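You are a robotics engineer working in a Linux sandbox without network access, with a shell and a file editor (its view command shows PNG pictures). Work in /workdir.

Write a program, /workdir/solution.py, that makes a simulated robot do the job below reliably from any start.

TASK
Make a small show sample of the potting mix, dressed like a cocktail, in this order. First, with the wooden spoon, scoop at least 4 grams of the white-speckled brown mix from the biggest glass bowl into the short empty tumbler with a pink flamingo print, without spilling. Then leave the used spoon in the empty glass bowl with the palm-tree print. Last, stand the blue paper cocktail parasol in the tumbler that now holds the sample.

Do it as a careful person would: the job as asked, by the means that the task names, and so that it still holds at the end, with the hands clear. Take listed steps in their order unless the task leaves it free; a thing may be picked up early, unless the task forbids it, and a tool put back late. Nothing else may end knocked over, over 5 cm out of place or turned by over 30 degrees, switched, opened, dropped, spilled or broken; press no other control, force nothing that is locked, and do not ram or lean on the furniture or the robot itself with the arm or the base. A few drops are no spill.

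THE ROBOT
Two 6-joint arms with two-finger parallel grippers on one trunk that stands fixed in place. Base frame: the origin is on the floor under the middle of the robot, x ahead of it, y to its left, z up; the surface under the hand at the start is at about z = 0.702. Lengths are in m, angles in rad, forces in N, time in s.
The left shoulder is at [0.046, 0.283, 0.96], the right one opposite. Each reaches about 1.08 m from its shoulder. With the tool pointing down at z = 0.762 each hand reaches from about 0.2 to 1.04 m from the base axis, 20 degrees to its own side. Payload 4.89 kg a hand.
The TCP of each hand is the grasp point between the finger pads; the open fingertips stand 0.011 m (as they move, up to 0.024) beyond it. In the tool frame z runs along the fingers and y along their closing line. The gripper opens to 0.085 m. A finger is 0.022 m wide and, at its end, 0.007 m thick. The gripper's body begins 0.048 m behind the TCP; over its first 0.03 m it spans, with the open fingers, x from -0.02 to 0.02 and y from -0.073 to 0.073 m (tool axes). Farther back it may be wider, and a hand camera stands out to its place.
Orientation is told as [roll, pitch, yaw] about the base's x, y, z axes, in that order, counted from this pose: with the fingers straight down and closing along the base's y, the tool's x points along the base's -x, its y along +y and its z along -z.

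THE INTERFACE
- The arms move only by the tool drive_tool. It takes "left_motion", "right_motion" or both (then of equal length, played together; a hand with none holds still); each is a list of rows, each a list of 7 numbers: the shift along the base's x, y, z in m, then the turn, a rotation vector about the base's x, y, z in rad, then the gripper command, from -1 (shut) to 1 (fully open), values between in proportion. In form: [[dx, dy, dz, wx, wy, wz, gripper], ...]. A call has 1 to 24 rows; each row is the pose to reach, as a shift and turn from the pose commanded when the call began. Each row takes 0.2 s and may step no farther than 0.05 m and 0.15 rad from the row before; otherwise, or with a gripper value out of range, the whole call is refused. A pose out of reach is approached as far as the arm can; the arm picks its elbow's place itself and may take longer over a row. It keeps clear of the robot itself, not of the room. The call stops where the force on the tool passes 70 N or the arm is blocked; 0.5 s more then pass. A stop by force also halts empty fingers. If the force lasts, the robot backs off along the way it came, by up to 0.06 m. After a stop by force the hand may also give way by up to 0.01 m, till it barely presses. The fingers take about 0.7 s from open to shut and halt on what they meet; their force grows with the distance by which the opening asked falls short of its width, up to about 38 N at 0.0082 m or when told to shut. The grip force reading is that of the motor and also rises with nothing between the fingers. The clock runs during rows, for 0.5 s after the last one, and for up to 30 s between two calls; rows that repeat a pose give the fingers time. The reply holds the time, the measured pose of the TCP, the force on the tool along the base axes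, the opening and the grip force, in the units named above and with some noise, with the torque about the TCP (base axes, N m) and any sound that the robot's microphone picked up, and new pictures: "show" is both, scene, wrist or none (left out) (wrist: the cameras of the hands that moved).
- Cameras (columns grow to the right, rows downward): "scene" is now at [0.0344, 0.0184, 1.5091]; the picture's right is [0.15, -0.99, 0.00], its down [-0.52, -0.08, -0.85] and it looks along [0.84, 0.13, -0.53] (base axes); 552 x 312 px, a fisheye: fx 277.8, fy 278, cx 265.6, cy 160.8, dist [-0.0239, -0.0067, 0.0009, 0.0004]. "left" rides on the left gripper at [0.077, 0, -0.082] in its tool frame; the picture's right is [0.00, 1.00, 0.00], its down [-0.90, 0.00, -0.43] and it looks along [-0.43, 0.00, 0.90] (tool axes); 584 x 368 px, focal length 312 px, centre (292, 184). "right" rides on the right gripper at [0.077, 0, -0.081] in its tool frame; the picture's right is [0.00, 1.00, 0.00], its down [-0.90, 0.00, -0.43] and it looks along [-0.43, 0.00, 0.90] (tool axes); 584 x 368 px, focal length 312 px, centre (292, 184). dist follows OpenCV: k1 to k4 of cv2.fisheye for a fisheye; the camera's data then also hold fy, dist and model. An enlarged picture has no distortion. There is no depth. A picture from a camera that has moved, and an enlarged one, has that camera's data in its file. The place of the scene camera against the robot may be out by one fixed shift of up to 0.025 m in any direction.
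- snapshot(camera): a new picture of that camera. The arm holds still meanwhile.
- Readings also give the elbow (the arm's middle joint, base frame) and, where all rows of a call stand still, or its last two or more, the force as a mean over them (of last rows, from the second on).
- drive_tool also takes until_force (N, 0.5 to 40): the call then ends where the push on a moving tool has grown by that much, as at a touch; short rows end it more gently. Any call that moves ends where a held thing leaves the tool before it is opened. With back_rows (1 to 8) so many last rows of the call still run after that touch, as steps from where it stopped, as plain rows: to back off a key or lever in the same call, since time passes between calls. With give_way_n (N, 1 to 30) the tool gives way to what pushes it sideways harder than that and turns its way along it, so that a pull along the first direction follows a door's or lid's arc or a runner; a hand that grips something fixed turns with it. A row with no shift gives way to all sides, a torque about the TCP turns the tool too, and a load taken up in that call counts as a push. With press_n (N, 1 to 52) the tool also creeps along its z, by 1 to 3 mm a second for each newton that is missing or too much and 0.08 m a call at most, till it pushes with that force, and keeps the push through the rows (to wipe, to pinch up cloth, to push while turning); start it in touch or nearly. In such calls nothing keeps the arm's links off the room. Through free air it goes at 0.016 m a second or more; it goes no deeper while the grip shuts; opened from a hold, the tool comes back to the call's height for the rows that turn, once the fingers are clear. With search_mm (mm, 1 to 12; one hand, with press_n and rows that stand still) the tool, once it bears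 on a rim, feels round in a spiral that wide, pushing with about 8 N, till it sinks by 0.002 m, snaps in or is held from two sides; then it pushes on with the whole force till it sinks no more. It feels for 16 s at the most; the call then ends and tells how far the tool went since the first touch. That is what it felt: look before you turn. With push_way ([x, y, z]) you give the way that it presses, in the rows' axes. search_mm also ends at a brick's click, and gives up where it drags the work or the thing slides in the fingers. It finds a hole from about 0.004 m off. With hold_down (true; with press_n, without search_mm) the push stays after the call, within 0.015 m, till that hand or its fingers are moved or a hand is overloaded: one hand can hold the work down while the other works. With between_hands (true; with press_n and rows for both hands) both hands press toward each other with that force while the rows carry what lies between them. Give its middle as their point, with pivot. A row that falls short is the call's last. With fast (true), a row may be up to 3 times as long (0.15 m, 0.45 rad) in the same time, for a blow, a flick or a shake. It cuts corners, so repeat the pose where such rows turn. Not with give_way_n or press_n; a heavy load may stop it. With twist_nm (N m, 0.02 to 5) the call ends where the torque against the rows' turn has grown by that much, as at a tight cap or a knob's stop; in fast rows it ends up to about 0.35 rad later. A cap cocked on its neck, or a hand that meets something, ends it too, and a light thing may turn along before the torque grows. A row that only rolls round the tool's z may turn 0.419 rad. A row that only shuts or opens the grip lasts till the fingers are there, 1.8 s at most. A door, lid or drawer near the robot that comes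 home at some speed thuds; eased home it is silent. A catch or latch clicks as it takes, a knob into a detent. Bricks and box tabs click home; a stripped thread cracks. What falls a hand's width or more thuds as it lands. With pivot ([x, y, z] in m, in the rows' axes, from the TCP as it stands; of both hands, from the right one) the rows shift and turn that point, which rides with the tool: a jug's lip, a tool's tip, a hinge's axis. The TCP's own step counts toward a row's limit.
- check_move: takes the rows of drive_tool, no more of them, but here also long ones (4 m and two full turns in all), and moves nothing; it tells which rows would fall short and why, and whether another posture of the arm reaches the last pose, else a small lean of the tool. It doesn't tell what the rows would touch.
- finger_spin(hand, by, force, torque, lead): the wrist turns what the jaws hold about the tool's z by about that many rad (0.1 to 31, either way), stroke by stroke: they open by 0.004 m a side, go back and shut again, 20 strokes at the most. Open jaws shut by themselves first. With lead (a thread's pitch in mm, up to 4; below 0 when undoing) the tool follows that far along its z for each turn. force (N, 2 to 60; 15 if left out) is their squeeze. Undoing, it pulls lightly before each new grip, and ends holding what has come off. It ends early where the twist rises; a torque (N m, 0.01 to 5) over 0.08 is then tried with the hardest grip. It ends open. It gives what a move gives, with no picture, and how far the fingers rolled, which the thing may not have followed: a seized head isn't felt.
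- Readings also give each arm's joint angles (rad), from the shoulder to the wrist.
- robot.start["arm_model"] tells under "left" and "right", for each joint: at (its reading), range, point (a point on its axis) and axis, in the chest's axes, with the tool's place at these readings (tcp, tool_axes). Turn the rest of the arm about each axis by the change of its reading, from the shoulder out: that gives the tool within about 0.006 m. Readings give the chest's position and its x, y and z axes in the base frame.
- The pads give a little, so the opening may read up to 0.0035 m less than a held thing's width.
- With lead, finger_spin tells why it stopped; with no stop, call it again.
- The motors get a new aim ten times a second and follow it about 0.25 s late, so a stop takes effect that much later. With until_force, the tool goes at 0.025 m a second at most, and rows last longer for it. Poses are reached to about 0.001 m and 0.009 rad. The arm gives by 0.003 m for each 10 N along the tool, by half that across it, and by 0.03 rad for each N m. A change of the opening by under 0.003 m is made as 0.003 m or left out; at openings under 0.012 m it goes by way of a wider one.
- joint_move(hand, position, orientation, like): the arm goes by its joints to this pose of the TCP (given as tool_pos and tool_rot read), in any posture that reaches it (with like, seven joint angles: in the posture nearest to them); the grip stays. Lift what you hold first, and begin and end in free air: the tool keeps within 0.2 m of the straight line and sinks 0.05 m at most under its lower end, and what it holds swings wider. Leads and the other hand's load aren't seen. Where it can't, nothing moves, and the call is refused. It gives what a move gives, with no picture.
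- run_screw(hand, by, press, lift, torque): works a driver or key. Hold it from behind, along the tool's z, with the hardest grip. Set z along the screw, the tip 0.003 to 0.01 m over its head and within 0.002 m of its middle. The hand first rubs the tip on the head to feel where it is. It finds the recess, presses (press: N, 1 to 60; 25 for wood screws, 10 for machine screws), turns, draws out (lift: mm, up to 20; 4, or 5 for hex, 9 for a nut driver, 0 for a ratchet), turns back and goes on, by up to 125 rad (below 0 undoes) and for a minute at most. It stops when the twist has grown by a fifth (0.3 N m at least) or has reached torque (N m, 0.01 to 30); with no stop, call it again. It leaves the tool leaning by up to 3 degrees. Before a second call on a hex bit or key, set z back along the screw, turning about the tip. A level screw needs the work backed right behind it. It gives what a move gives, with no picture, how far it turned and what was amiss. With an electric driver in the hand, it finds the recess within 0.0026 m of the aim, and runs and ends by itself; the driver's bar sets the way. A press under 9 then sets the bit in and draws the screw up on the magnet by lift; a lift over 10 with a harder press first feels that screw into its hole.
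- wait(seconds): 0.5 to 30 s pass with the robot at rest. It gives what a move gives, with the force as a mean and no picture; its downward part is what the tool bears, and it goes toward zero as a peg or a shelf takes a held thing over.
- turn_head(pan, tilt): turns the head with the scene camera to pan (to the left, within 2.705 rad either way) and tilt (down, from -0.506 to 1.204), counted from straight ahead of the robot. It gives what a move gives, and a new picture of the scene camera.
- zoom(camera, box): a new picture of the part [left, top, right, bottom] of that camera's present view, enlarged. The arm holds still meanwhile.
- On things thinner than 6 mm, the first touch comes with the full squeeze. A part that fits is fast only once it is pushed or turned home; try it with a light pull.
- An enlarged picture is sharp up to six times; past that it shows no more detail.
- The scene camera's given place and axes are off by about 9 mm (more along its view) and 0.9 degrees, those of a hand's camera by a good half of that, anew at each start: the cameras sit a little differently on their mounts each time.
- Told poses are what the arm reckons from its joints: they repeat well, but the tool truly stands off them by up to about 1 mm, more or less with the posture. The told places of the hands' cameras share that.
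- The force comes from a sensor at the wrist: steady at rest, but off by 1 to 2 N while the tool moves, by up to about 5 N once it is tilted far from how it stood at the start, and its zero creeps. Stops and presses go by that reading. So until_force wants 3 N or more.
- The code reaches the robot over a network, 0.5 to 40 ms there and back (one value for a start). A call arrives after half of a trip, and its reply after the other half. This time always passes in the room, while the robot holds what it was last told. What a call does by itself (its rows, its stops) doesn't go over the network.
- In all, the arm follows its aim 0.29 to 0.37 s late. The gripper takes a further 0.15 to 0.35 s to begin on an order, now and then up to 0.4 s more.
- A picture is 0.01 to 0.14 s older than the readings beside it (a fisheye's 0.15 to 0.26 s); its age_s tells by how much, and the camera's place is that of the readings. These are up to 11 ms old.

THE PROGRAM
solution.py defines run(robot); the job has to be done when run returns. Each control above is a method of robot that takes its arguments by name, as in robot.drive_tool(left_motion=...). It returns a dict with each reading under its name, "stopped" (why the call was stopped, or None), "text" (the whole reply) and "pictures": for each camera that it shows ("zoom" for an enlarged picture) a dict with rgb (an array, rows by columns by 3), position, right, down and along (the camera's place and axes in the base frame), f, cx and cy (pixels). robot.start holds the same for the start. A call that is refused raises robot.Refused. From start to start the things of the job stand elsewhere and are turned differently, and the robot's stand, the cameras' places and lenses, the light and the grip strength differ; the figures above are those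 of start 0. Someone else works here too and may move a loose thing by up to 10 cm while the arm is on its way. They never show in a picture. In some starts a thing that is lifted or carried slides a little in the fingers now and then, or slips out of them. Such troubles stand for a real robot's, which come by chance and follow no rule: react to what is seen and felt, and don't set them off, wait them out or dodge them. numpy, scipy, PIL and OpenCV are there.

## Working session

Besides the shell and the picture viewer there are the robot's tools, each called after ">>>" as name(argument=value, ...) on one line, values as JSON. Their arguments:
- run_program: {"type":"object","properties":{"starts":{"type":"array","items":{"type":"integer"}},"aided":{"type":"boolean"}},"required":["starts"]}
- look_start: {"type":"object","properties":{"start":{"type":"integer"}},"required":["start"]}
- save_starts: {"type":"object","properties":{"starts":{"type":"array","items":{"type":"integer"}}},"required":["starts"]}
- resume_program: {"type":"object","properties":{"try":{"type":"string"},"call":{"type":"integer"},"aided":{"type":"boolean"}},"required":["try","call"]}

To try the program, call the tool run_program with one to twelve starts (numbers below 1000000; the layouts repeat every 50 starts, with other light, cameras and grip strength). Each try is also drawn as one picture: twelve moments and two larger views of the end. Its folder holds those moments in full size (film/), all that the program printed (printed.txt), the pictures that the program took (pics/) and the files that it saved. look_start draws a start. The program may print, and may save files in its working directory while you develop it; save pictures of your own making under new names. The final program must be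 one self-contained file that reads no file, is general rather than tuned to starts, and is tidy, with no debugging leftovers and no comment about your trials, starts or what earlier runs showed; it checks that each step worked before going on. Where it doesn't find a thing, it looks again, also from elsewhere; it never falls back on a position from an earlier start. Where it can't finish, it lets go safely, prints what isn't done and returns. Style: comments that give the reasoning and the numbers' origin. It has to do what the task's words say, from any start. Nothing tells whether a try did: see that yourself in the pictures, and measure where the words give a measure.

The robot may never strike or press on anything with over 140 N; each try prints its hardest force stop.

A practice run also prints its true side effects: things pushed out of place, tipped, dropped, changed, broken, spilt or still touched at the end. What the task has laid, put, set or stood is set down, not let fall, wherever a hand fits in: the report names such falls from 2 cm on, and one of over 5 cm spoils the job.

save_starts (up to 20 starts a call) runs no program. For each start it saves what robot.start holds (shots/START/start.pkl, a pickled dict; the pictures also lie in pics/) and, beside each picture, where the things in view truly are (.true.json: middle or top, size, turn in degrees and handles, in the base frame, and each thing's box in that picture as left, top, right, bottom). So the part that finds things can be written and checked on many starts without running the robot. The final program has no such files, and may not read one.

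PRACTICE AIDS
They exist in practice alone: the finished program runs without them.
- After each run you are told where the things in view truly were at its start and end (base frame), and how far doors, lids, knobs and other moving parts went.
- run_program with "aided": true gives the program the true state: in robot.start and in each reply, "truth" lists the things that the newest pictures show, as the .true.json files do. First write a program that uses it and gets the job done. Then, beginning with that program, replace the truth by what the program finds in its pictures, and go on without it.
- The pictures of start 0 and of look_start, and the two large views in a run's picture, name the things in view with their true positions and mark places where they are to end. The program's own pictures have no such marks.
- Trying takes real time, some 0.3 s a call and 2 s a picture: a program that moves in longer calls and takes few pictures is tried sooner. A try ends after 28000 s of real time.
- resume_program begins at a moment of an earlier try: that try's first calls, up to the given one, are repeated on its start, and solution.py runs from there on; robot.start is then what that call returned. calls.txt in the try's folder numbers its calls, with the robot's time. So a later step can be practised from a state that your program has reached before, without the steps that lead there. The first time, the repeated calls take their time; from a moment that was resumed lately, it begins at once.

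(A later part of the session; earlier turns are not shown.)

```bash
cd /workdir && ls && cat mk.sh && wc -l src/*.py && cat src/a_head.py
```

```text
base.py
ed.py
ex1.py
ex10.py
ex10h.py
ex11.py
ex12.py
ex13.py
ex14.py
ex2.py
ex3.py
ex4.py
ex5.py
ex6.py
ex7.py
ex8.py
ex8h.py
ex9.py
exp_drop.py
exp_drop2.py
exp_knob.py
exp_lie.py
exp_nat.py
exp_nat2.py
exp_par.py
exp_par2.py
exp_rec.py
final_v1.py
final_v2.py
fl.py
kin.py
lib.py
loads.py
mk.sh
mont.py
pics
rep.py
runs
shots
sm.py
solution.py
src
src_bak1
src_bak2
src_bak3
src_bak4
src_bak5
start0
t.py
t10.py
t11.py
t12.py
t13.py
t14.py
t15.py
t16.py
t17.py
t18.py
t19.py
t2.py
t20.py
t21.py
t22.py
t23.py
t24.py
t25.py
t26.py
t3.py
t4.py
t5.py
t6.py
t7.py
t8.py
t9.py
tab.py
tail_survey.txt
view
#!/bin/sh
# ./mk.sh  -> dev build ; ./mk.sh final -> final build
if [ "$1" = final ]; then cat src/[a-y]_*.py > solution.py; else cat src/*_*.py > solution.py; fi
python3 -c "import ast;ast.parse(open('solution.py').read())" && wc -l solution.py
  147 src/a_head.py
  163 src/b_view.py
  249 src/c_things.py
  248 src/d_robot.py
  574 src/e_job.py
   80 src/z_dev.py
 1461 total
"""Scoop a sample of potting mix into the flamingo tumbler, leave the spoon in
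the empty palm-tree bowl, and stand the paper parasol in the tumbler.

The right hand works the spoon and the left hand the parasol. Things are found
by fitting their outlines to pictures. A hand camera measures them first; the
head camera is then matched to those measurements and watches the work, since
things may be moved meanwhile and held things may slide or slip.

Lengths are in m and angles in rad. Sizes of things were measured in
pictures; sizes of the gripper come from the robot's description.
"""
import itertools
from collections import namedtuple
from contextlib import suppress
from functools import cached_property

import cv2
import numpy as np
from scipy.interpolate import PchipInterpolator
from scipy.optimize import least_squares
from scipy.spatial.transform import Rotation

deg = np.radians
UP = np.array([0.0, 0.0, 1.0])
TABLE = 0.702

# Glassware: the radius of the rim's middle line, the rim's height, and the
# radius of the floor, which lies 0.009 above the table in all of them.
Glass = namedtuple("Glass", "name radius rim floor")
BIG = Glass("big bowl", 0.1120, TABLE + 0.113, 0.060)
EMPTY = Glass("empty bowl", 0.0835, TABLE + 0.081, 0.048)
SMALL = Glass("small bowl", 0.0705, TABLE + 0.073, 0.040)
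TUMBLER = Glass("tumbler", 0.0350, TABLE + 0.085, 0.033)
FLOOR = TABLE + 0.009
MIX = TABLE + 0.063           # the surface of the mix in the big bowl
GRAIN = 0.011                 # a grain's diameter

SPOON_LENGTH = 0.299
SPOON_HEAD = (0.0425, 0.024)  # half axes of its oval head
NECK = 0.13                   # from the tip, enough to take in head and neck
HANDLE = 0.006                # half the handle's thickness

CANOPY = 0.0314               # radius of the parasol's paper
KNOB = 0.004                  # thickness of the knob on top of it
APEX = 0.0113                 # the paper's peak, above the plane of its edge
STICK_TIP = 0.082             # below that plane

# A hand's axes: z runs up the fingers, y along their closing line, and x away
# from the camera. At zero angles they are the base's axes.
OPEN = 0.085
AJAR = 0.028                  # enough to pass over the spoon's handle
FINGERTIP = 0.024             # beyond the TCP, when nearly shut
CAMERA_AT = np.array([-0.077, 0.0, 0.082])  # give or take 0.01
CAMERA_AXES = np.array([(0, 1, 0), (0.902, 0, 0.432), (0.432, 0, -0.902)]).T


class GiveUp(Exception):
    """The job can't go on safely."""


class Slipped(Exception):
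    """The held thing has left the fingers."""


# ---------------------------------------------------------------- geometry

# A pose is (x, y, z, heading, pitch, roll); a positive pitch dips its x axis.

def pose_of(place=(0, 0, 0), heading=0.0, pitch=0.0, roll=0.0):
    return np.array([*place, heading, pitch, roll], float)


def turn_of(pose):
    return Rotation.from_euler("ZYX", pose[..., 3:])


def axes_of(pose):
    return turn_of(pose).as_matrix()


def compose(pose, step):
    """The pose that step, given in the axes of pose, leads to."""
    angles = (turn_of(pose) * turn_of(step)).as_euler("ZYX")
    return np.concatenate([pose[..., :3] + turn_of(pose).apply(step[..., :3]), angles], -1)


def inverse(pose):
    back = turn_of(pose).inv()
    return np.concatenate([-back.apply(pose[..., :3]), back.as_euler("ZYX")], -1)


def raised(pose, by):
    return pose + pose_of(by * UP)


def unit(v):
    v = np.asarray(v, float)
    return v / np.linalg.norm(v, axis=-1, keepdims=True)


def level(heading):
    """The horizontal unit vector with this heading."""
    return np.array([np.cos(heading), np.sin(heading), 0.0])


def at(place, height):
    return np.array([place[0], place[1], height])


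def apart(a, b):
    """Distance on the table's plan."""
    return float(np.hypot(a[0] - b[0], a[1] - b[1]))


def circle(radius, count=72):
    """Points and tangents of a level circle about the origin."""
    angles = np.arange(count) * 2 * np.pi / count
    c, s = np.cos(angles), np.sin(angles)
    return radius * np.stack([c, s, 0 * c], -1), np.stack([-s, c, 0 * c], -1)


def square(half, cell):
    """A grid of points on a level square about the origin."""
    x, y = np.meshgrid(*[np.arange(-half, half + cell / 2, cell)] * 2)
    return np.dstack([x, y, 0 * x])


def disc(radius):
    points = square(radius, radius / 50)
    return points[np.linalg.norm(points, axis=-1) < radius]


def climb(score, start, steps, halvings=3):
    """Pattern search for the best score; score takes many guesses at once."""
    best, steps = np.array(start, float), np.array(steps, float)
    moves = np.array(list(itertools.product(*[(0, -1, 1) if s else (0,) for s in steps])))
    for _ in range(halvings + 1):
        for _ in range(8):
            scores = score(best + moves * steps)
            pick = int(np.argmax(scores))
            best = best + moves[pick] * steps
            if pick == 0:
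                break
        steps = steps / 2
    return best, float(scores[pick])
```

```bash
cd /workdir && cat src/d_robot.py
```

```text
# ---------------------------------------------------------------- the robot

def gripper_shell():
    """Points on the gripper and on its camera's underside, in the hand's axes,
    with the fingers open just enough for the spoon's handle."""
    heights = np.arange(0, 0.141, 0.005)
    bends = (0, 0.030, 0.046, 0.086, 0.100, 0.110)  # above the fingertips
    across = np.interp(heights, bends, (0.021, 0.023, 0.047, 0.067, 0.067, 0.038))
    along = np.interp(heights, bends, (0.011, 0.011, 0.015, 0.020, 0.020, 0.038))
    layers = [square(1, 0.2) * (x, y, 0) + (z - FINGERTIP) * UP for x, y, z in zip(along, across, heights)]
    layers.append(square(0.02, 0.004) + CAMERA_AT - 0.012 * UP)
    return np.reshape(layers, (-1, 3))


GRIPPER = gripper_shell()


def gripper_at(hand):
    return hand[:3] + turn_of(hand).apply(GRIPPER)


def clearance(points, glassware):
    """The least distance of the points from any (glass, middle); below zero,
    they meet it. Nothing gets under a bowl's flare from above, so its outside
    counts as upright, while its inside narrows by 0.3 of the depth."""
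    gaps = []
    for glass, middle in glassware:
        out = np.linalg.norm(points[:, :2] - middle[:2], axis=1) - glass.radius
        above = points[:, 2] - glass.rim
        beside = np.maximum(out, 0.3 * np.minimum(above, 0) - out) - 0.002
        gaps.append(np.where((beside > 0) & (above > 0), np.hypot(beside, above), np.maximum(beside, above)))
    return np.min(gaps)


def crowding(points, glassware, views):
    """A cost for bringing these points among the things on the table; endless if
    they meet a glass. Other things are no taller than the glassware, and a place
    is surely free of them where a camera sees bare wood behind it."""
    room = clearance(points, glassware)
    doubt = np.mean((points[:, 2] < BIG.rim) * (1 - np.max([v.has("wood", points) for v in views], 0)))
    return 7 * doubt + 100 * max(0, 0.012 - room) if room > 0.002 else np.inf


def enlarged(robot, camera, lens, offset, reach):
    """An enlarged picture of the square at offset from the lens's centre."""
    size = np.array(lens["rgb"].shape[1::-1])
    reach = min(reach, size.min() / 2)
    middle = np.clip(offset + (lens["cx"], lens["cy"]), reach, size - reach)
    box = [int(edge) for edge in (*(middle - reach), *(middle + reach))]
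    return robot.zoom(camera=camera, box=box)["pictures"]["zoom"]


class Head:
    """The scene camera. It takes in the whole table without turning, so one
    correction holds for all its pictures."""

    def __init__(self, robot):
        self.robot = robot
        self.lens = robot.turn_head(pan=0.0, tilt=0.85)["pictures"]["scene"]
        self.error = (np.eye(3), np.zeros(3))

    def picture(self, point, half):
        sight = point - self.lens["position"]
        x, y, z = (sight @ self.lens[k] for k in ("right", "down", "along"))
        # In a fisheye, the distance from the centre goes with the angle.
        offset = self.lens["f"] * np.arctan2(np.hypot(x, y), z) * unit([x, y + 1e-9])
        return enlarged(self.robot, "scene", self.lens, offset, self.lens["f"] * half / np.linalg.norm(sight))

    def look(self, point, half):
        return View(self.picture(point, half), *self.error)

    def match(self, places):
        """Correct the camera by rims whose places are known. The rims fit better
        as the correction improves, so it is repeated. Gives whether all agree."""
        pictures = [self.picture(place, glass.radius + 0.08) for glass, place in places.items()]
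        eye = np.array(self.lens["position"])
        for _ in range(3):
            turn, shift = self.error
            seen = np.array([find_rims(View(picture, turn, shift), glass, place, 0.06)[0][0]
                             for picture, (glass, place) in zip(pictures, places.items())])
            self.error, agreed = head_error(eye, (seen - eye - shift) @ turn + eye, np.array([*places.values()]))
        return agreed


class Arm:
    """One arm with its gripper and camera. Moves are given as poses of the thing
    that it holds, or of the hand while that is empty."""

    def __init__(self, robot, side):
        self.robot, self.side = robot, side
        self.lens = robot.start["pictures"][side]
        self.mount = pose_of()
        # Beside the work and out of the head camera's way.
        self.rest = pose_of((0.40, 0.45 if side == "left" else -0.45, 1.12))
        self.width = OPEN
        self.release()
        self.note(robot.start)

    def release(self):
        self.hold = pose_of()  # the hand's pose in the held thing's axes
        self.taken_at = None   # that thing's pose when it was taken

    @property
    def place(self):
        return compose(self.pose, inverse(self.hold))

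    def note(self, reply):
        self.pose = np.r_[reply[self.side + "_tool_pos"], reply[self.side + "_tool_rot"][::-1]]
        self.gap = reply[self.side + "_opening"]

    def rows(self, poses):
        turns = (turn_of(poses) * turn_of(self.pose).inv()).as_rotvec()
        grip = np.full((len(poses), 1), 2 * self.width / OPEN - 1)
        return {self.side + "_motion": np.hstack([poses[:, :3] - self.pose[:3], turns, grip]).tolist()}

    def drive(self, poses, **options):
        """One call. Gives False if it ended at a touch that was asked for."""
        reply = self.robot.drive_tool(**self.rows(poses), **options)
        self.note(reply)
        stopped = reply["stopped"] or ""
        # Shut on nothing, the opening reads under 0.001; on the knob, 0.003.
        if self.taken_at is not None and ("left the tool" in stopped or self.gap < 0.0015):
            self.release()
            raise Slipped
        if "as much as was asked" in stopped:
            return False
        if stopped or np.linalg.norm(self.pose[:3] - poses[-1, :3]) > 0.015:
            raise GiveUp(f"the {self.side} arm stopped short ({stopped or 'out of reach'})")
        return True

    def curve(self, waypoints):
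        """The hand's smooth way through waypoints, as a function on 0 to 1."""
        knots = np.array([self.place, *waypoints])
        # The wrist can't turn through the heading that points back at its shoulder.
        ahead = -0.3 * np.sign(self.rest[1])
        knots[:, 3] = (knots[:, 3] - ahead + np.pi) % (2 * np.pi) + ahead - np.pi
        marks = np.cumsum(np.r_[0, 0.3 + np.maximum(row_sizes(knots), row_sizes(compose(knots, self.hold)))])
        way = PchipInterpolator(marks / marks[-1], knots)
        return lambda shares: compose(way(shares), self.hold)

    def reaches(self, *waypoints):
        poses = self.curve(waypoints)(np.linspace(0, 1, 25)[1:])
        return "every row is in reach" in self.robot.check_move(**self.rows(poses))["text"]

    def move(self, *waypoints, pace=0.9, touch=None):
        """Move at no more than pace times the top speed. Each call starts and ends
        gently. With touch, stop at so many N, and give False if that happened."""
        way = self.curve(waypoints)
        for count in itertools.count(2):
            calls = -(-count // 24)
            eased = (1 - np.cos(np.linspace(0, np.pi, -(-count // calls) + 1)[1:])) / 2
            poses = way((np.arange(calls)[:, None] + eased).ravel() / calls)
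            if row_sizes(np.vstack([self.pose, poses])).max() <= pace:
                break
        options = {"until_force": touch} if touch else {}
        return all(self.drive(part, **options) for part in np.split(poses, calls))

    def route(self, target, height=0.97):
        """Waypoints up, across and down. The height clears the plant beside the
        bowls. Up there, the lower pitch keeps the wrist nearer, which spares reach."""
        over = [pose_of(at(p, height), p[3], min(p[4], target[4]), p[5])
                for p in (self.place, target) if p[2] < height - 0.01]
        return [*over, target] if apart(self.place, target) > 0.03 else [target]

    def travel(self, target, pace=0.9):
        self.move(*self.route(target), pace=pace)

    def fingers(self, width):
        self.release()
        self.width = width
        self.drive(np.tile(self.pose, (4, 1)))

    def take(self, hold, thickness):
        """Shut on a thing. Gives whether it is held; if not, it opens again."""
        width = self.width
        self.fingers(0)
        # The pads give, so the opening may read up to 0.0035 short.
        if not max(0.002, thickness - 0.004) < self.gap < thickness + 0.003:
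            self.fingers(width)
            return False
        self.hold = hold
        self.taken_at = self.place
        return True

    def put(self, place):
        """Set the held thing down from above, let go of it and rise."""
        self.move(place, touch=3)
        place = self.place
        self.fingers(AJAR)
        self.move(raised(self.pose, 0.1))
        return place

    def put_back(self):
        """Return the held thing, high enough for it to hang loose on the way."""
        self.move(*self.route(raised(self.taken_at, 0.1), height=1.07), pace=0.6)
        self.put(self.taken_at)

    def park(self):
        if apart(self.pose, self.rest) > 0.01:
            self.travel(self.rest)

    def look(self, point=None, half=None):
        """The camera's whole view, or an enlarged one around a point."""
        axes = axes_of(self.pose) @ CAMERA_AXES
        if point is None:
            picture = self.robot.snapshot(camera=self.side)["pictures"][self.side]
        else:
            local = (point - self.pose[:3] - axes_of(self.pose) @ CAMERA_AT) @ axes
            scale = self.lens["f"] / local[2]
            picture = enlarged(self.robot, self.side, self.lens, scale * local[:2], scale * half)
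        return View(picture, axes @ axes_of(self.mount) @ axes.T, axes @ self.mount[:3])

    def face(self, point):
        """Bring the camera to look at a point, from a height that keeps the fingers
        over the plants: down on near things, and at a slant on far ones. Gives
        False, and stays, if that is out of reach."""
        slant = np.clip(1.3 * (point[0] - 0.4), 0, 0.8)
        distance = max(0.3, (1.08 - point[2]) / np.cos(slant))
        # The camera looks 0.45 rad off the fingers; 0.4 keeps the point clear of them.
        camera = compose(pose_of(point, pitch=-slant), pose_of(distance * UP, pitch=0.4))
        hand = compose(camera, pose_of(-CAMERA_AT))
        if not self.reaches(hand):
            return False
        self.width = OPEN
        self.travel(hand)
        return True

    def step(self, shift):
        """Shift the hand for a second view, if that is in reach."""
        aside = self.pose + pose_of(shift)
        return self.reaches(aside) and self.move(aside)

    def calibrate(self):
        """Picture the open fingers against three parts of the table."""
        pictures = []
        for y, pitch in ((0.30, 0.6), (0.38, 0.8), (0.45, 0.5)):
            self.move(pose_of((0.36, y * np.sign(self.rest[1]), 1.08), pitch=pitch))
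            pictures.append(self.robot.snapshot(camera=self.side)["pictures"][self.side])
        self.mount = mount_error(pictures, (pictures[-1]["position"] - self.pose[:3]) @ axes_of(self.pose))
        self.park()


def row_sizes(poses):
    """The steps between poses, as shares of a row's limits (0.05 m, 0.15 rad)."""
    return np.maximum(np.linalg.norm(np.diff(poses[:, :3], axis=0), axis=1) / 0.05,
                      (turn_of(poses[1:]) * turn_of(poses[:-1]).inv()).magnitude() / 0.15)
```

```bash
cd /workdir && sed -n 1,330p src/e_job.py
```

```text
# ---------------------------------------------------------------- the job

# A fit's quality is the share of the outline that shows. Clutter and wood grain
# reach about 0.25; things in plain view give 0.45 and more.
LIKELY, SURE = 0.25, 0.36

# A grain weighs a third of a gram or more, so 12 make the 4 g. The count of
# them errs low by about a fifth, which is the margin.
ENOUGH = 12

# The working hold has the handle right across the pads and just clear of the
# hand camera. The fingers then fit inside the big bowl.
WORKING_HOLDS = [spoon_hold(back, deg(36), 0.008) for back in (0.14, 0.135, 0.13)]
# The fingertips take the parasol's knob right down to its paper: straight on if
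# it stands; and if it lies, at the paper's own slope and just clear of it, since a
# touch would send it skidding. Where the knob is out of reach, they take the stick:
# near its tip and deeply, or higher up and less so where a glass or the table is close.
# Their leans keep the camera off the table when the parasol is laid down.
STANDING_HOLDS = [parasol_hold(APEX - 0.0005, 0)]
LYING_HOLDS = [parasol_hold(APEX + 0.001, lean, 0.005) for lean in deg([-22, 22])]
STICK_HOLDS = [[compose(parasol_hold(height - STICK_TIP, lean), pose_of(-depth * UP))
                for lean in deg([-115, -100, 100, 115, 130])]
               for height, depth in ((0.035, 0.012), (0.047, 0.007), (0.06, 0.007))]

# Ways of the spoon's tip, as (ahead of the glass's middle, height, pitch in
# degrees, and perhaps roll).
# The scoop dives in steeply, pushes on with the handle just over the rim, and
# levels out as it rises. Rocking it then sheds what would fall off on the way.
OVER_MIX = [(0.04, BIG.rim + 0.07, 5), (0.01, MIX + 0.06, 32)]
SCOOP = [(-0.003, MIX + 0.030, 40), (-0.003, MIX + 0.010, 40), (0.024, MIX - 0.022, 38),
         (0.048, MIX - 0.029, 32), (0.066, MIX - 0.020, 25), (0.072, MIX + 0.005, 17),
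         (0.062, MIX + 0.035, 7), (0.050, MIX + 0.065, 0)]
SHED = [(0.05, MIX + 0.065, 3, 15), (0.05, MIX + 0.065, 3, -15), (0.05, MIX + 0.065, 0), (0.03, MIX + 0.10, -3)]
# The load lies from 0.04 behind the tip to 0.01 beyond it. The pour starts with
# that over the opening, and dips the tip in as it tilts, so nothing can roll
# off outside. The grains cling up to about 60 degrees.
OVER_TUMBLER = [(r, TUMBLER.rim + z, p) for r, z, p in ((-0.02, 0.07, -3), (0.015, 0.03, 1))]
POUR = [(r, TUMBLER.rim + z, p) for r, z, p in (
    (0.015, 0.019, 6), (0.015, 0.0, 20), (0.014, -0.010, 30), (0.012, -0.018, 40), (0.009, -0.024, 50),
    (0.005, -0.028, 60), (0.001, -0.030, 70), (-0.004, -0.032, 82))]
OUT_OF_TUMBLER = [(r, TUMBLER.rim + z, p) for r, z, p in ((-0.006, 0.02, 80), (0.02, 0.07, 20))]
# The pour heaps the mix up toward 120 degrees; these sides of the floor stay bare.
BARE_SIDES = deg([-150, 30, -60])
# In a bowl it is let go with the head and the handle a few mm over their rests.
RESTS = {BIG: (0.055, MIX - 0.003, 20), EMPTY: (0.050, FLOOR + 0.002, 32)}


def tries(count, trouble):
    """Count off attempts, and give up when none is left."""
    yield from range(count)
    raise GiveUp(trouble)


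class Job:
    def __init__(self, robot):
        self.left, self.right = Arm(robot, "left"), Arm(robot, "right")
        self.head = Head(robot)
        self.places = {}     # the middle of each glass's rim, as last seen
        self.spoon = None    # its pose when it last rested
        self.bad_grips = []  # places of the gripper that gave no hold on the spoon

    # ------------------------------------------------------------ finding

    def overviews(self):
        """Views of the table with their middles: from the head, and for as long
        as the caller goes on asking, from the hands."""
        for spots in ([(0.45, -0.05), (0.80, -0.02)], [(0.55, -0.35), (0.55, 0.30)]):
            self.left.park()
            self.right.park()
            yield from [(self.head.look(at(spot, 0.75), 0.3), spot) for spot in spots]
        for spot in itertools.product((0.35, 0.6, 0.85), (-0.3, -0.05, 0.2)):
            arm = self.left if spot[1] > 0 else self.right
            if arm.face(at(spot, 0.75)):
                view = arm.look()
                arm.park()
                yield view, spot

    def find_glassware(self):
        """Pick the three glasses out, and measure each from close by."""
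        places = {}
        for view, spot in self.overviews():
            for glass in (TUMBLER, EMPTY, BIG):
                for place, quality in [] if glass in places else find_rims(view, glass, spot, 0.3):
                    if quality > LIKELY and is_described(view, glass, place) and self.right.face(place):
                        place, quality = find_rims(self.right.look(), glass, place, 0.12)[0]
                        if quality > SURE:
                            places[glass] = place
                            break
            if len(places) == 3:
                return places
        raise GiveUp("not found: " + ", ".join(g.name for g in (TUMBLER, EMPTY, BIG) if g not in places))

    def survey(self):
        self.left.calibrate()
        self.right.calibrate()
        # The cameras only disagree if something was moved between their looks.
        for _ in tries(3, "the cameras don't agree on where the glassware is"):
            self.places = self.find_glassware()
            self.right.park()
            if self.head.match(self.places):
                return

    def track(self, glass, view):
        """Update a glass's place. Gives how far it has moved; None if unseen."""
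        old = self.places[glass]
        new, quality = fit_rim(view, glass, old)
        if quality > LIKELY and apart(new, old) < 0.004:
            return 0.0
        new, quality = find_rims(view, glass, old, 0.12)[0]
        if quality < SURE:
            return None
        self.places[glass] = new
        return apart(new, old)

    def track_near(self, point, view):
        """Update the places of the glasses by a point. Gives whether any has moved."""
        return any([self.track(glass, view) for glass, place in self.places.items()
                    if apart(place, point) < glass.radius + 0.2])

    def glass_stands(self, glass, arm, view=None):
        """Whether a glass is seen where it was, by the head or else by a hand."""
        moved = self.track(glass, view or self.head.look(self.places[glass], glass.radius + 0.13))
        if moved is None:
            moved = self.track(glass, arm.look())
        return moved is not None and moved < 0.004

    def glassware_near(self, place, view):
        """The task's glasses and any small bowls, as (glass, middle)."""
        small = [(SMALL, middle) for middle, quality in find_rims(view, SMALL, place, 0.25) if quality > SURE]
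        return [*self.places.items(), *small]

    def bowl_with(self, pose):
        """The bowl that a spoon at this pose leans in, if any."""
        head = spoon_point(pose, SPOON_HEAD[0])
        return next((glass for glass in (BIG, EMPTY) if apart(head, self.places[glass]) < glass.radius - 0.02
                     and head[2] < glass.rim and pose[4] > deg(8)), None)

    def spoon_guesses(self):
        """Rough poses of the spoon: where it was left, then wherever it shows."""
        if self.spoon is not None:
            yield self.spoon
        for view, spot in self.overviews():
            fits = find_spoons(view, spot, 0.3)[:2]
            for glass in (BIG, EMPTY):
                if view.shows(self.places[glass]):
                    fits += find_spoons(view, self.places[glass], glass.radius, glass)[:1]
            yield from (pose for pose, quality in sorted(fits, key=lambda fit: -fit[1]) if quality > LIKELY)

    def find_spoon(self):
        """Measure the resting spoon from two sides. Gives those views."""
        def credit(fit):
            """In the empty bowl it is wood on wood with no shadow beside it, and
            shows faintly. So a fit right where it was left needs less proof."""
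            stayed = self.spoon is not None and apart(spoon_point(fit[0]), spoon_point(self.spoon)) < 0.02
            return fit[1] + 0.08 * stayed

        for guess in self.spoon_guesses():
            if not self.right.face(spoon_point(guess)):
                continue
            views = [self.right.look()]
            fit = max(fit_spoon(views, guess), *find_spoons(views[0], guess, 0.15, self.bowl_with(guess)), key=credit)
            # A step across the handle shows how high each part of it is.
            across = level(fit[0][3] + np.pi / 2)
            if credit(fit) > LIKELY and self.right.step(-0.1 * across * np.sign(across @ (1, 1, 0))):
                views.append(self.right.look())
                fit = measure_spoon(views, fit[0])
                # Clutter seldom fits in both views, so a little less will do.
                if credit(fit) > SURE - 0.05:
                    self.spoon = fit[0]
                    self.track_near(spoon_point(self.spoon), views[0])
                    return views
        raise GiveUp("the spoon is nowhere to be seen")

    # ------------------------------------------------------------ the spoon

    def close_in(self, arm, stages, all_still, pace=0.9):
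        """Go through stages with a look at each. If something has been moved
        meanwhile, back out to the first of them and give False."""
        way_back = []
        for stage in stages:
            (arm.move if way_back else arm.travel)(stage, pace=pace)
            if not all_still():
                if way_back:
                    arm.move(*way_back, pace=pace)
                return False
            way_back.insert(0, stage)
        return True

    def spoon_lies_still(self):
        """Whether the resting spoon and the glassware by it are where they were. The
        gripper may hide them, so only what is plainly seen elsewhere has moved."""
        view = self.head.look(spoon_point(self.spoon), 0.28)
        if self.track_near(self.right.pose, view):
            return False

        def shift(pose):
            return apart(spoon_point(pose, SPOON_HEAD[0]), spoon_point(self.spoon, SPOON_HEAD[0]))

        pose, quality = fit_spoon([view], self.spoon)
        if quality < LIKELY or shift(pose) > 0.012:
            pose, quality = find_spoons(view, self.spoon, 0.15, self.bowl_with(self.spoon))[0]
        return quality < SURE or shift(pose) < 0.012

    def way_out(self, glassware):
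        """The shift that draws the lying spoon from under a bowl's flare; lifted
        straight up, it would shove the bowl."""
        shift = np.zeros(3)
        for glass, middle in [] if self.bowl_with(self.spoon) else glassware:
            nearest = min(spoon_rim(self.spoon) - middle, key=lambda offset: np.hypot(*offset[:2]))
            under = glass.radius + 0.003 - np.hypot(*nearest[:2])
            if 0 < under < glass.radius - glass.floor and nearest[2] < -0.04:
                shift += under * unit(at(nearest, 0))
        return shift

    def carrying_holds(self, glassware, views):
        """Holds on the resting spoon that leave the gripper room, the best first.
        Behind 0.21 the fingers stay outside a bowl that the spoon is laid in."""
        rated, way_out = [], self.way_out(glassware)
        for back, lean in itertools.product(np.arange(0.10, 0.261, 0.01), deg(np.arange(-20, 31, 10))):
            # As deep a hold as the table allows.
            sunk = TABLE - gripper_at(compose(self.spoon, spoon_hold(back, lean, 0.010)))[:, 2].min()
            hold = spoon_hold(back, lean, 0.010 + max(0, sunk) / np.cos(self.spoon[4] - lean))
            points = gripper_at(compose(self.spoon, hold))
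            # Leaning fingers get only a corner on a lying handle, and that holds it
            # badly far from its balance point at 0.12.
            weakness = abs(lean) * (0.5 + 10 * abs(back - 0.12) * (sunk > 0))
            cost = (crowding(points, glassware, views) + 50 * max(0, 0.002 - clearance(points + way_out, glassware))
                    + weakness + 3 * abs(back - 0.22) + 0.4 * (back < 0.205)
                    + sum(np.linalg.norm(points.mean(0) - bad) < 0.02 for bad in self.bad_grips))
            if cost < np.inf:
                rated.append((cost, hold))
        rated.sort(key=lambda pair: pair[0])
        return [hold for cost, hold in rated if cost < rated[0][0] + 0.7]

    def working_holds(self):
        """Working holds that the spoon allows as it rests."""
        return [hold for hold in WORKING_HOLDS if self.bowl_with(self.spoon) is BIG
                and clearance(gripper_at(compose(self.spoon, hold)), self.places.items()) > 0.003]

    def first_in_reach(self, holds, *glasses):
        """The first hold in which the arm reaches over the spoon and, with 0.015 to
        spare, over its rest in these bowls."""
        poses = [raised(self.spoon, 0.14)]
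        for glass in glasses:
            ahead, _, pitch = RESTS[glass]
            poses += self.tip_way(glass, [(ahead + 0.015, glass.rim, pitch)])
        return next((h for h in holds if all(self.right.reaches(compose(p, h)) for p in poses)), None)

    def grip_spoon(self, hold):
        """Gives whether the spoon is in the hand."""
        arm = self.right
        grip = compose(self.spoon, hold)
        arm.width = AJAR
        # Down among the glassware by short steps, so that the hand can still draw
        # back from a glass that is on the move.
        if not self.close_in(arm, [raised(grip, up) for up in np.linspace(0.14, 0.03, 5)], self.spoon_lies_still):
            return False
        # Over the table the fingertips feel for it, then rise by what they gain
        # in length as they shut.
        on_table = gripper_at(grip)[:, 2].min() < TABLE + 0.003
        if not arm.move(raised(grip, -0.005 * on_table), touch=4):
            arm.move(raised(arm.pose, 0.002))
        if arm.pose[2] > grip[2] + 0.007:
            self.bad_grips.append(gripper_at(grip).mean(0))
        elif self.spoon_lies_still() and arm.take(hold, 2 * HANDLE):
            return True
        arm.move(raised(grip, 0.14))
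        return False

    def carry_spoon(self, views, glass):
        """Take the resting spoon to a bowl. If it lies so hemmed in that no hold
        suits both ends of the way, it is only moved to where there is more room."""
        arm, glassware = self.right, self.glassware_near(spoon_point(self.spoon), views[0])
        holds = self.carrying_holds(glassware, views)
        through = self.first_in_reach(holds, glass)
        hold = self.first_in_reach(holds) if through is None else through
        if hold is None or not self.grip_spoon(hold):
            return
        if self.bowl_with(self.spoon) is None:
            arm.move(arm.place + pose_of(self.way_out(glassware) + 0.003 * UP), touch=4)
            arm.move(raised(arm.place, 0.2), pace=0.7)
            self.check_hold(self.head.look(spoon_point(arm.place), 0.22))
        if through is not None:
            return self.lay_spoon(glass)

        def cost(pose):
            hands = [gripper_at(compose(pose, h)) for h in (hold, spoon_hold(0.22, 0, 0.02))]
            return crowding(np.vstack([spoon_rim(pose), *hands]), glassware, views)

        flat = pose_of(at(self.spoon, TABLE + HANDLE), self.spoon[3])
        aside = min((flat + pose_of(shift) for shift in square(0.08, 0.02).reshape(-1, 3)), key=cost)
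        arm.travel(raised(aside, 0.03), pace=0.7)
        self.spoon = arm.put(aside)

    def check_hold(self, view):
        """Allow for how the spoon now sits in the hand. If it has swung far down,
        the hold is too weak, and it is put back to be taken another way."""
        arm = self.right
        hold, quality = fit_hold(view, arm.pose, arm.hold)
        if quality > 0.17 and arm.hold[4] - hold[4] > deg(20):
            self.bad_grips.append(gripper_at(compose(arm.taken_at, arm.hold)).mean(0))
            arm.put_back()
            raise Slipped
        if quality > 0.17:
            arm.hold = hold

    def glass_and_hold(self, glass):
        """Look at a glass and the held spoon. Gives whether the glass stands where it did."""
        view = self.head.look((self.places[glass] + self.right.pose[:3]) / 2, 0.22)
        # Once the spoon dips, the gripper hides its head.
        if self.right.place[4] < deg(10):
            self.check_hold(view)
        return self.glass_stands(glass, self.right, view)

    def tip_way(self, glass, way, swing=0.0):
        """Spoon poses along a way, in an upright plane through a glass's middle,
        or swung aside from that about the near rim."""
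        x, y, _ = self.places[glass] - (0.046, -0.283, 0)
        # The far bowls are best reached along the line from the shoulder. By the
        # near tumbler the arm clears its trunk with the spoon pointing left and back.
        heading = deg(120) if glass is TUMBLER else np.arctan2(y, x) + deg(5)
        near = self.places[glass] - glass.radius * level(heading)
        heading += swing
        return [pose_of(at(near, z) + (glass.radius + ahead) * level(heading), heading, *deg(angles))
                for ahead, z, *angles in way]

    def bring_spoon(self, glass, way, pace, swing=0.0):
        """Bring the held spoon to a glass by stages, following it if it is moved."""
        for _ in tries(6, f"the {glass.name} doesn't stay in sight and in place"):
            if self.close_in(self.right, self.tip_way(glass, way, swing), lambda: self.glass_and_hold(glass), pace):
```

```bash
cd /workdir && sed -n 330,580p src/e_job.py
```

```text
            if self.close_in(self.right, self.tip_way(glass, way, swing), lambda: self.glass_and_hold(glass), pace):
                return

    def lay_spoon(self, glass):
        """Set the held spoon down with its head in a bowl and its handle on the rim."""
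        arm = self.right
        ahead, height, pitch = RESTS[glass]
        self.bring_spoon(glass, [(ahead - 0.01, glass.rim + 0.07, 5), (ahead, glass.rim + 0.012, pitch)], pace=0.7)
        # Fingers that would meet the rim keep the handle higher.
        rests = self.tip_way(glass, [(ahead, height, pitch + more) for more in range(0, 20, 2)])
        free = (r for r in rests if clearance(gripper_at(compose(r, arm.hold)), self.places.items()) > 0.003)
        self.spoon = arm.put(next(free, rests[-1]))

    def take_spoon_to_work(self):
        """Only fingertips can take a spoon off the table, and in them it would
        pivot. So it is first laid in the big bowl, where its handle stands free."""
        for _ in tries(8, "no hold on the spoon"):
            views = self.find_spoon()
            hold = self.first_in_reach(self.working_holds(), BIG)
            if hold is None:
                self.carry_spoon(views, BIG)
            elif self.grip_spoon(hold):
                return

    def scoop(self, swing):
        self.bring_spoon(BIG, OVER_MIX, 0.6, swing)
        self.right.move(*self.tip_way(BIG, SCOOP, swing), pace=0.3, touch=10)
        self.right.move(*self.tip_way(BIG, SHED, swing), pace=0.6)

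    def pour(self):
        self.bring_spoon(TUMBLER, OVER_TUMBLER, pace=0.9)
        self.right.move(*self.tip_way(TUMBLER, POUR), pace=0.35)
        self.right.move(*self.tip_way(TUMBLER, OUT_OF_TUMBLER), pace=0.7)

    def grains_in_tumbler(self):
        for _ in tries(3, "the tumbler is out of sight"):
            if self.left.face(self.places[TUMBLER]) and self.glass_stands(TUMBLER, self.left):
                view = self.left.look(self.places[TUMBLER], 0.05)
                self.places[TUMBLER], _ = fit_rim(view, TUMBLER, self.places[TUMBLER])
                self.left.park()
                return count_grains(view, self.places[TUMBLER])

    def fill_tumbler(self):
        for count in tries(6, "too little mix has reached the tumbler"):
            try:
                self.take_spoon_to_work()
                # A scoop leaves a furrow, so further ones go to either side of it.
                self.scoop(swing=deg((0, 12, -12)[count % 3]))
                self.pour()
                self.lay_spoon(BIG)
            except Slipped:
                self.spoon = None
                self.right.park()
            if self.grains_in_tumbler() >= ENOUGH:
                return

    def leave_spoon(self):
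        for _ in tries(8, "the spoon doesn't come to rest in the empty bowl"):
            views = self.find_spoon()
            if self.bowl_with(self.spoon) is EMPTY:
                self.right.park()
                return
            try:
                self.carry_spoon(views, EMPTY)
            except Slipped:
                self.spoon = None

    # ------------------------------------------------------------ the parasol

    def measure_parasol(self, place):
        """Its pose from two close views, or None if it isn't there. Where the paper
        shows edge-on or shaded, the fit fails, and further sides are tried."""
        arm = self.left
        if not arm.face(place):
            return None
        views = [arm.look(place, 0.12)]
        place = guess_canopy(views[0])
        for shift in [] if place is None else [(-0.03, -0.12, 0), (0, 0.24, 0), (0.1, -0.12, 0)]:
            if arm.step(shift):
                view = arm.look(place, 0.065)
                pose, miss = min((measure_canopy([other, view], place) for other in views), key=lambda fit: fit[1])
                if miss < 0.001:
                    # No part of it can lie below the table.
                    lowest = turn_of(pose).apply([*PAPER, -STICK_TIP * UP])[:, 2].min()
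                    return raised(pose, max(0, TABLE - pose[2] - lowest))
                views.append(view)
        return None

    def find_parasol(self, *last_seen):
        for place in itertools.chain(last_seen, (guess_canopy(view) for view, _ in self.overviews())):
            pose = None if place is None else self.measure_parasol(place)
            if pose is not None:
                return pose
        raise GiveUp("the parasol is nowhere to be seen")

    def easiest(self, poses, holds, view=None):
        """Of these poses of the parasol and holds, turned any way about its stick, the
        pair in reach that has the hand most upright, ahead and on its own side.
        With a view, it also keeps the gripper off the things in it."""
        arm = self.left
        glassware = view and poses and self.glassware_near(poses[0], view)

        def cost(pair):
            hand = compose(*pair)
            points = gripper_at(hand)
            # The wrist's turn ends near the headings that point back at its shoulder.
            if points[:, 2].min() < TABLE + 0.001 or not deg(-150) < hand[3] < deg(120):
                return np.inf
            wrist = compose(hand, pose_of(0.25 * UP))
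            return (2 * tilt_of(hand) + 0.2 * abs(hand[3]) + 2 * apart(wrist, arm.rest)
                    + (crowding(points, glassware, [view]) if view else 0))

        def in_reach(hand):
            """Both from above and along the fingers."""
            return all(arm.reaches(*arm.route(near), hand)
                       for near in (raised(hand, 0.1), compose(hand, pose_of(0.11 * UP))))

        turned = [compose(pose_of(heading=turn), hold) for hold in holds for turn in deg(range(0, 360, 15))]
        best = sorted(itertools.product(poses, turned), key=cost)[:30]
        return next((pair for pair in best if cost(pair) < np.inf and in_reach(compose(*pair))), None)

    def take_parasol(self, pose):
        """Gives the hand's hold on it, or None if it wasn't caught."""
        arm, views = self.left, []
        tilt = tilt_of(pose)
        stands = tilt < deg(45)
        view = None if stands else arm.look()
        choices = [STANDING_HOLDS] if stands else [LYING_HOLDS] * int(tilt < deg(100)) + STICK_HOLDS
        _, hold = next(filter(None, (self.easiest([pose], holds, view) for holds in choices)), (None, None))
        if hold is None:
            return None

        def still():
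            """The looks on the way in also measure it anew, and better. The fingers
            may hide much of a fallen one."""
            nonlocal pose
            view = arm.look(pose[:3], 0.055)
            seen, miss = fit_canopy([view], [pose])
            if miss > 0.001:
                return not stands
            if np.linalg.norm(seen[:3] - pose[:3]) > (0.006 if views else 0.015):
                return False
            views.append(view)
            pose, _ = fit_canopy(views, [seen])
            return True

        def short_of_grip(by):
            return compose(compose(pose, hold), pose_of(by * UP))

        arm.width = 0.02
        if not self.close_in(arm, map(short_of_grip, (0.11, 0.06, 0.02)), still):
            return None
        arm.move(short_of_grip(0), touch=3)
        taken = arm.take(pose_of(), KNOB)
        # Out of a glass it is drawn along its stick.
        arm.move(short_of_grip(0.115) if stands else raised(arm.pose, 0.115), pace=0.6)
        return hold if taken else None

    def lay_parasol(self, hold):
        """Held by its stick, it is laid on its side on bare table, so that its knob
        can be taken. About 0.42 ahead, the hand has room to lean either way."""
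        arm = self.left
        middle = at((0.42, self.places[TUMBLER][1] + 0.2), TABLE)
        view = self.head.look(middle, 0.2)

        def cost(spot):
            return crowding(spot + disc(0.08), self.places.items(), [view]) + apart(spot, middle)

        for spot in sorted(middle + square(0.06, 0.03).reshape(-1, 3), key=cost)[:8]:
            # Its ribs touch the table, and its tip is 0.01 over it.
            poses = [pose_of(spot + 0.032 * UP, heading, deg(75)) for heading in deg(range(0, 360, 45))]
            pair = self.easiest([p for p in poses if self.easiest([p], LYING_HOLDS, view)], [hold], view)
            if pair is not None:
                arm.travel(raised(compose(*pair), 0.1))
                arm.put(compose(*pair))
                return pair[0]
        raise GiveUp("no room to lay the parasol down")

    def set_parasol(self, hold, side):
        """So little mix can't hold it up, and let go in the middle it would swing
        far over. So its tip is set near the wall, and its stick against the rim."""
        arm = self.left

        def upright(tip_height):
            return pose_of(at(self.places[TUMBLER], tip_height + STICK_TIP))

        _, hold = self.easiest([upright(FLOOR)], [hold]) or (None, None)
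        if hold is None:
            raise GiveUp("the tumbler is out of reach")
        for _ in tries(6, "the tumbler doesn't stay in sight and in place"):
            stages = [compose(upright(TUMBLER.rim + up), hold) for up in (0.06, 0.012)]
            if self.close_in(arm, stages, lambda: self.glass_stands(TUMBLER, arm)):
                break
        arm.move(compose(upright(FLOOR + 0.035), hold))
        tip = at(self.places[TUMBLER], FLOOR + 0.001) + 0.020 * level(side)
        pose = compose(pose_of(tip, 0, deg(7) * np.cos(side), -deg(7) * np.sin(side)), pose_of(STICK_TIP * UP))
        arm.put(compose(pose, hold))
        return pose

    def in_tumbler(self, pose):
        tip = compose(pose, pose_of(-STICK_TIP * UP))
        self.glass_stands(TUMBLER, self.left)
        return apart(tip, self.places[TUMBLER]) < TUMBLER.radius + 0.005 and tip[2] < TUMBLER.rim - 0.03

    def stand_parasol(self):
        pose, settings = self.find_parasol(), 0
        for _ in tries(14, "the parasol doesn't come to stand in the tumbler"):
            was_set = False
            with suppress(Slipped):
                hold = self.take_parasol(pose)
                if hold is not None and hold[2] < 0:
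                    pose = self.lay_parasol(hold)
                elif hold is not None:
                    pose, was_set = self.set_parasol(hold, BARE_SIDES[settings % 3]), True
                    settings += 1
            pose = self.find_parasol(pose[:3])
            # If it has slid along the rim into a deep lean, another side is tried.
            if was_set and self.in_tumbler(pose) and (tilt_of(pose) < deg(20) or settings >= 3):
                self.left.park()
                return

    def let_go(self):
        """Put back whatever a hand still holds, and draw the hands clear."""
        for arm in (self.right, self.left):
            with suppress(GiveUp, Slipped, arm.robot.Refused):
                if arm.taken_at is not None:
                    arm.put_back()
            with suppress(GiveUp, Slipped, arm.robot.Refused):
                arm.park()


def run(robot):
    job = Job(robot)
    steps = [("find the glassware", job.survey),
             ("scoop the sample into the tumbler", job.fill_tumbler),
             ("leave the spoon in the empty bowl", job.leave_spoon),
             ("stand the parasol in the tumbler", job.stand_parasol)]
    for count, (_, step) in enumerate(steps):
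        try:
            step()
        except (GiveUp, robot.Refused) as trouble:
            print(f"Stopped: {trouble}. Not done:", "; ".join(name for name, _ in steps[count:]))
            job.let_go()
            return
    print("Done.")
```

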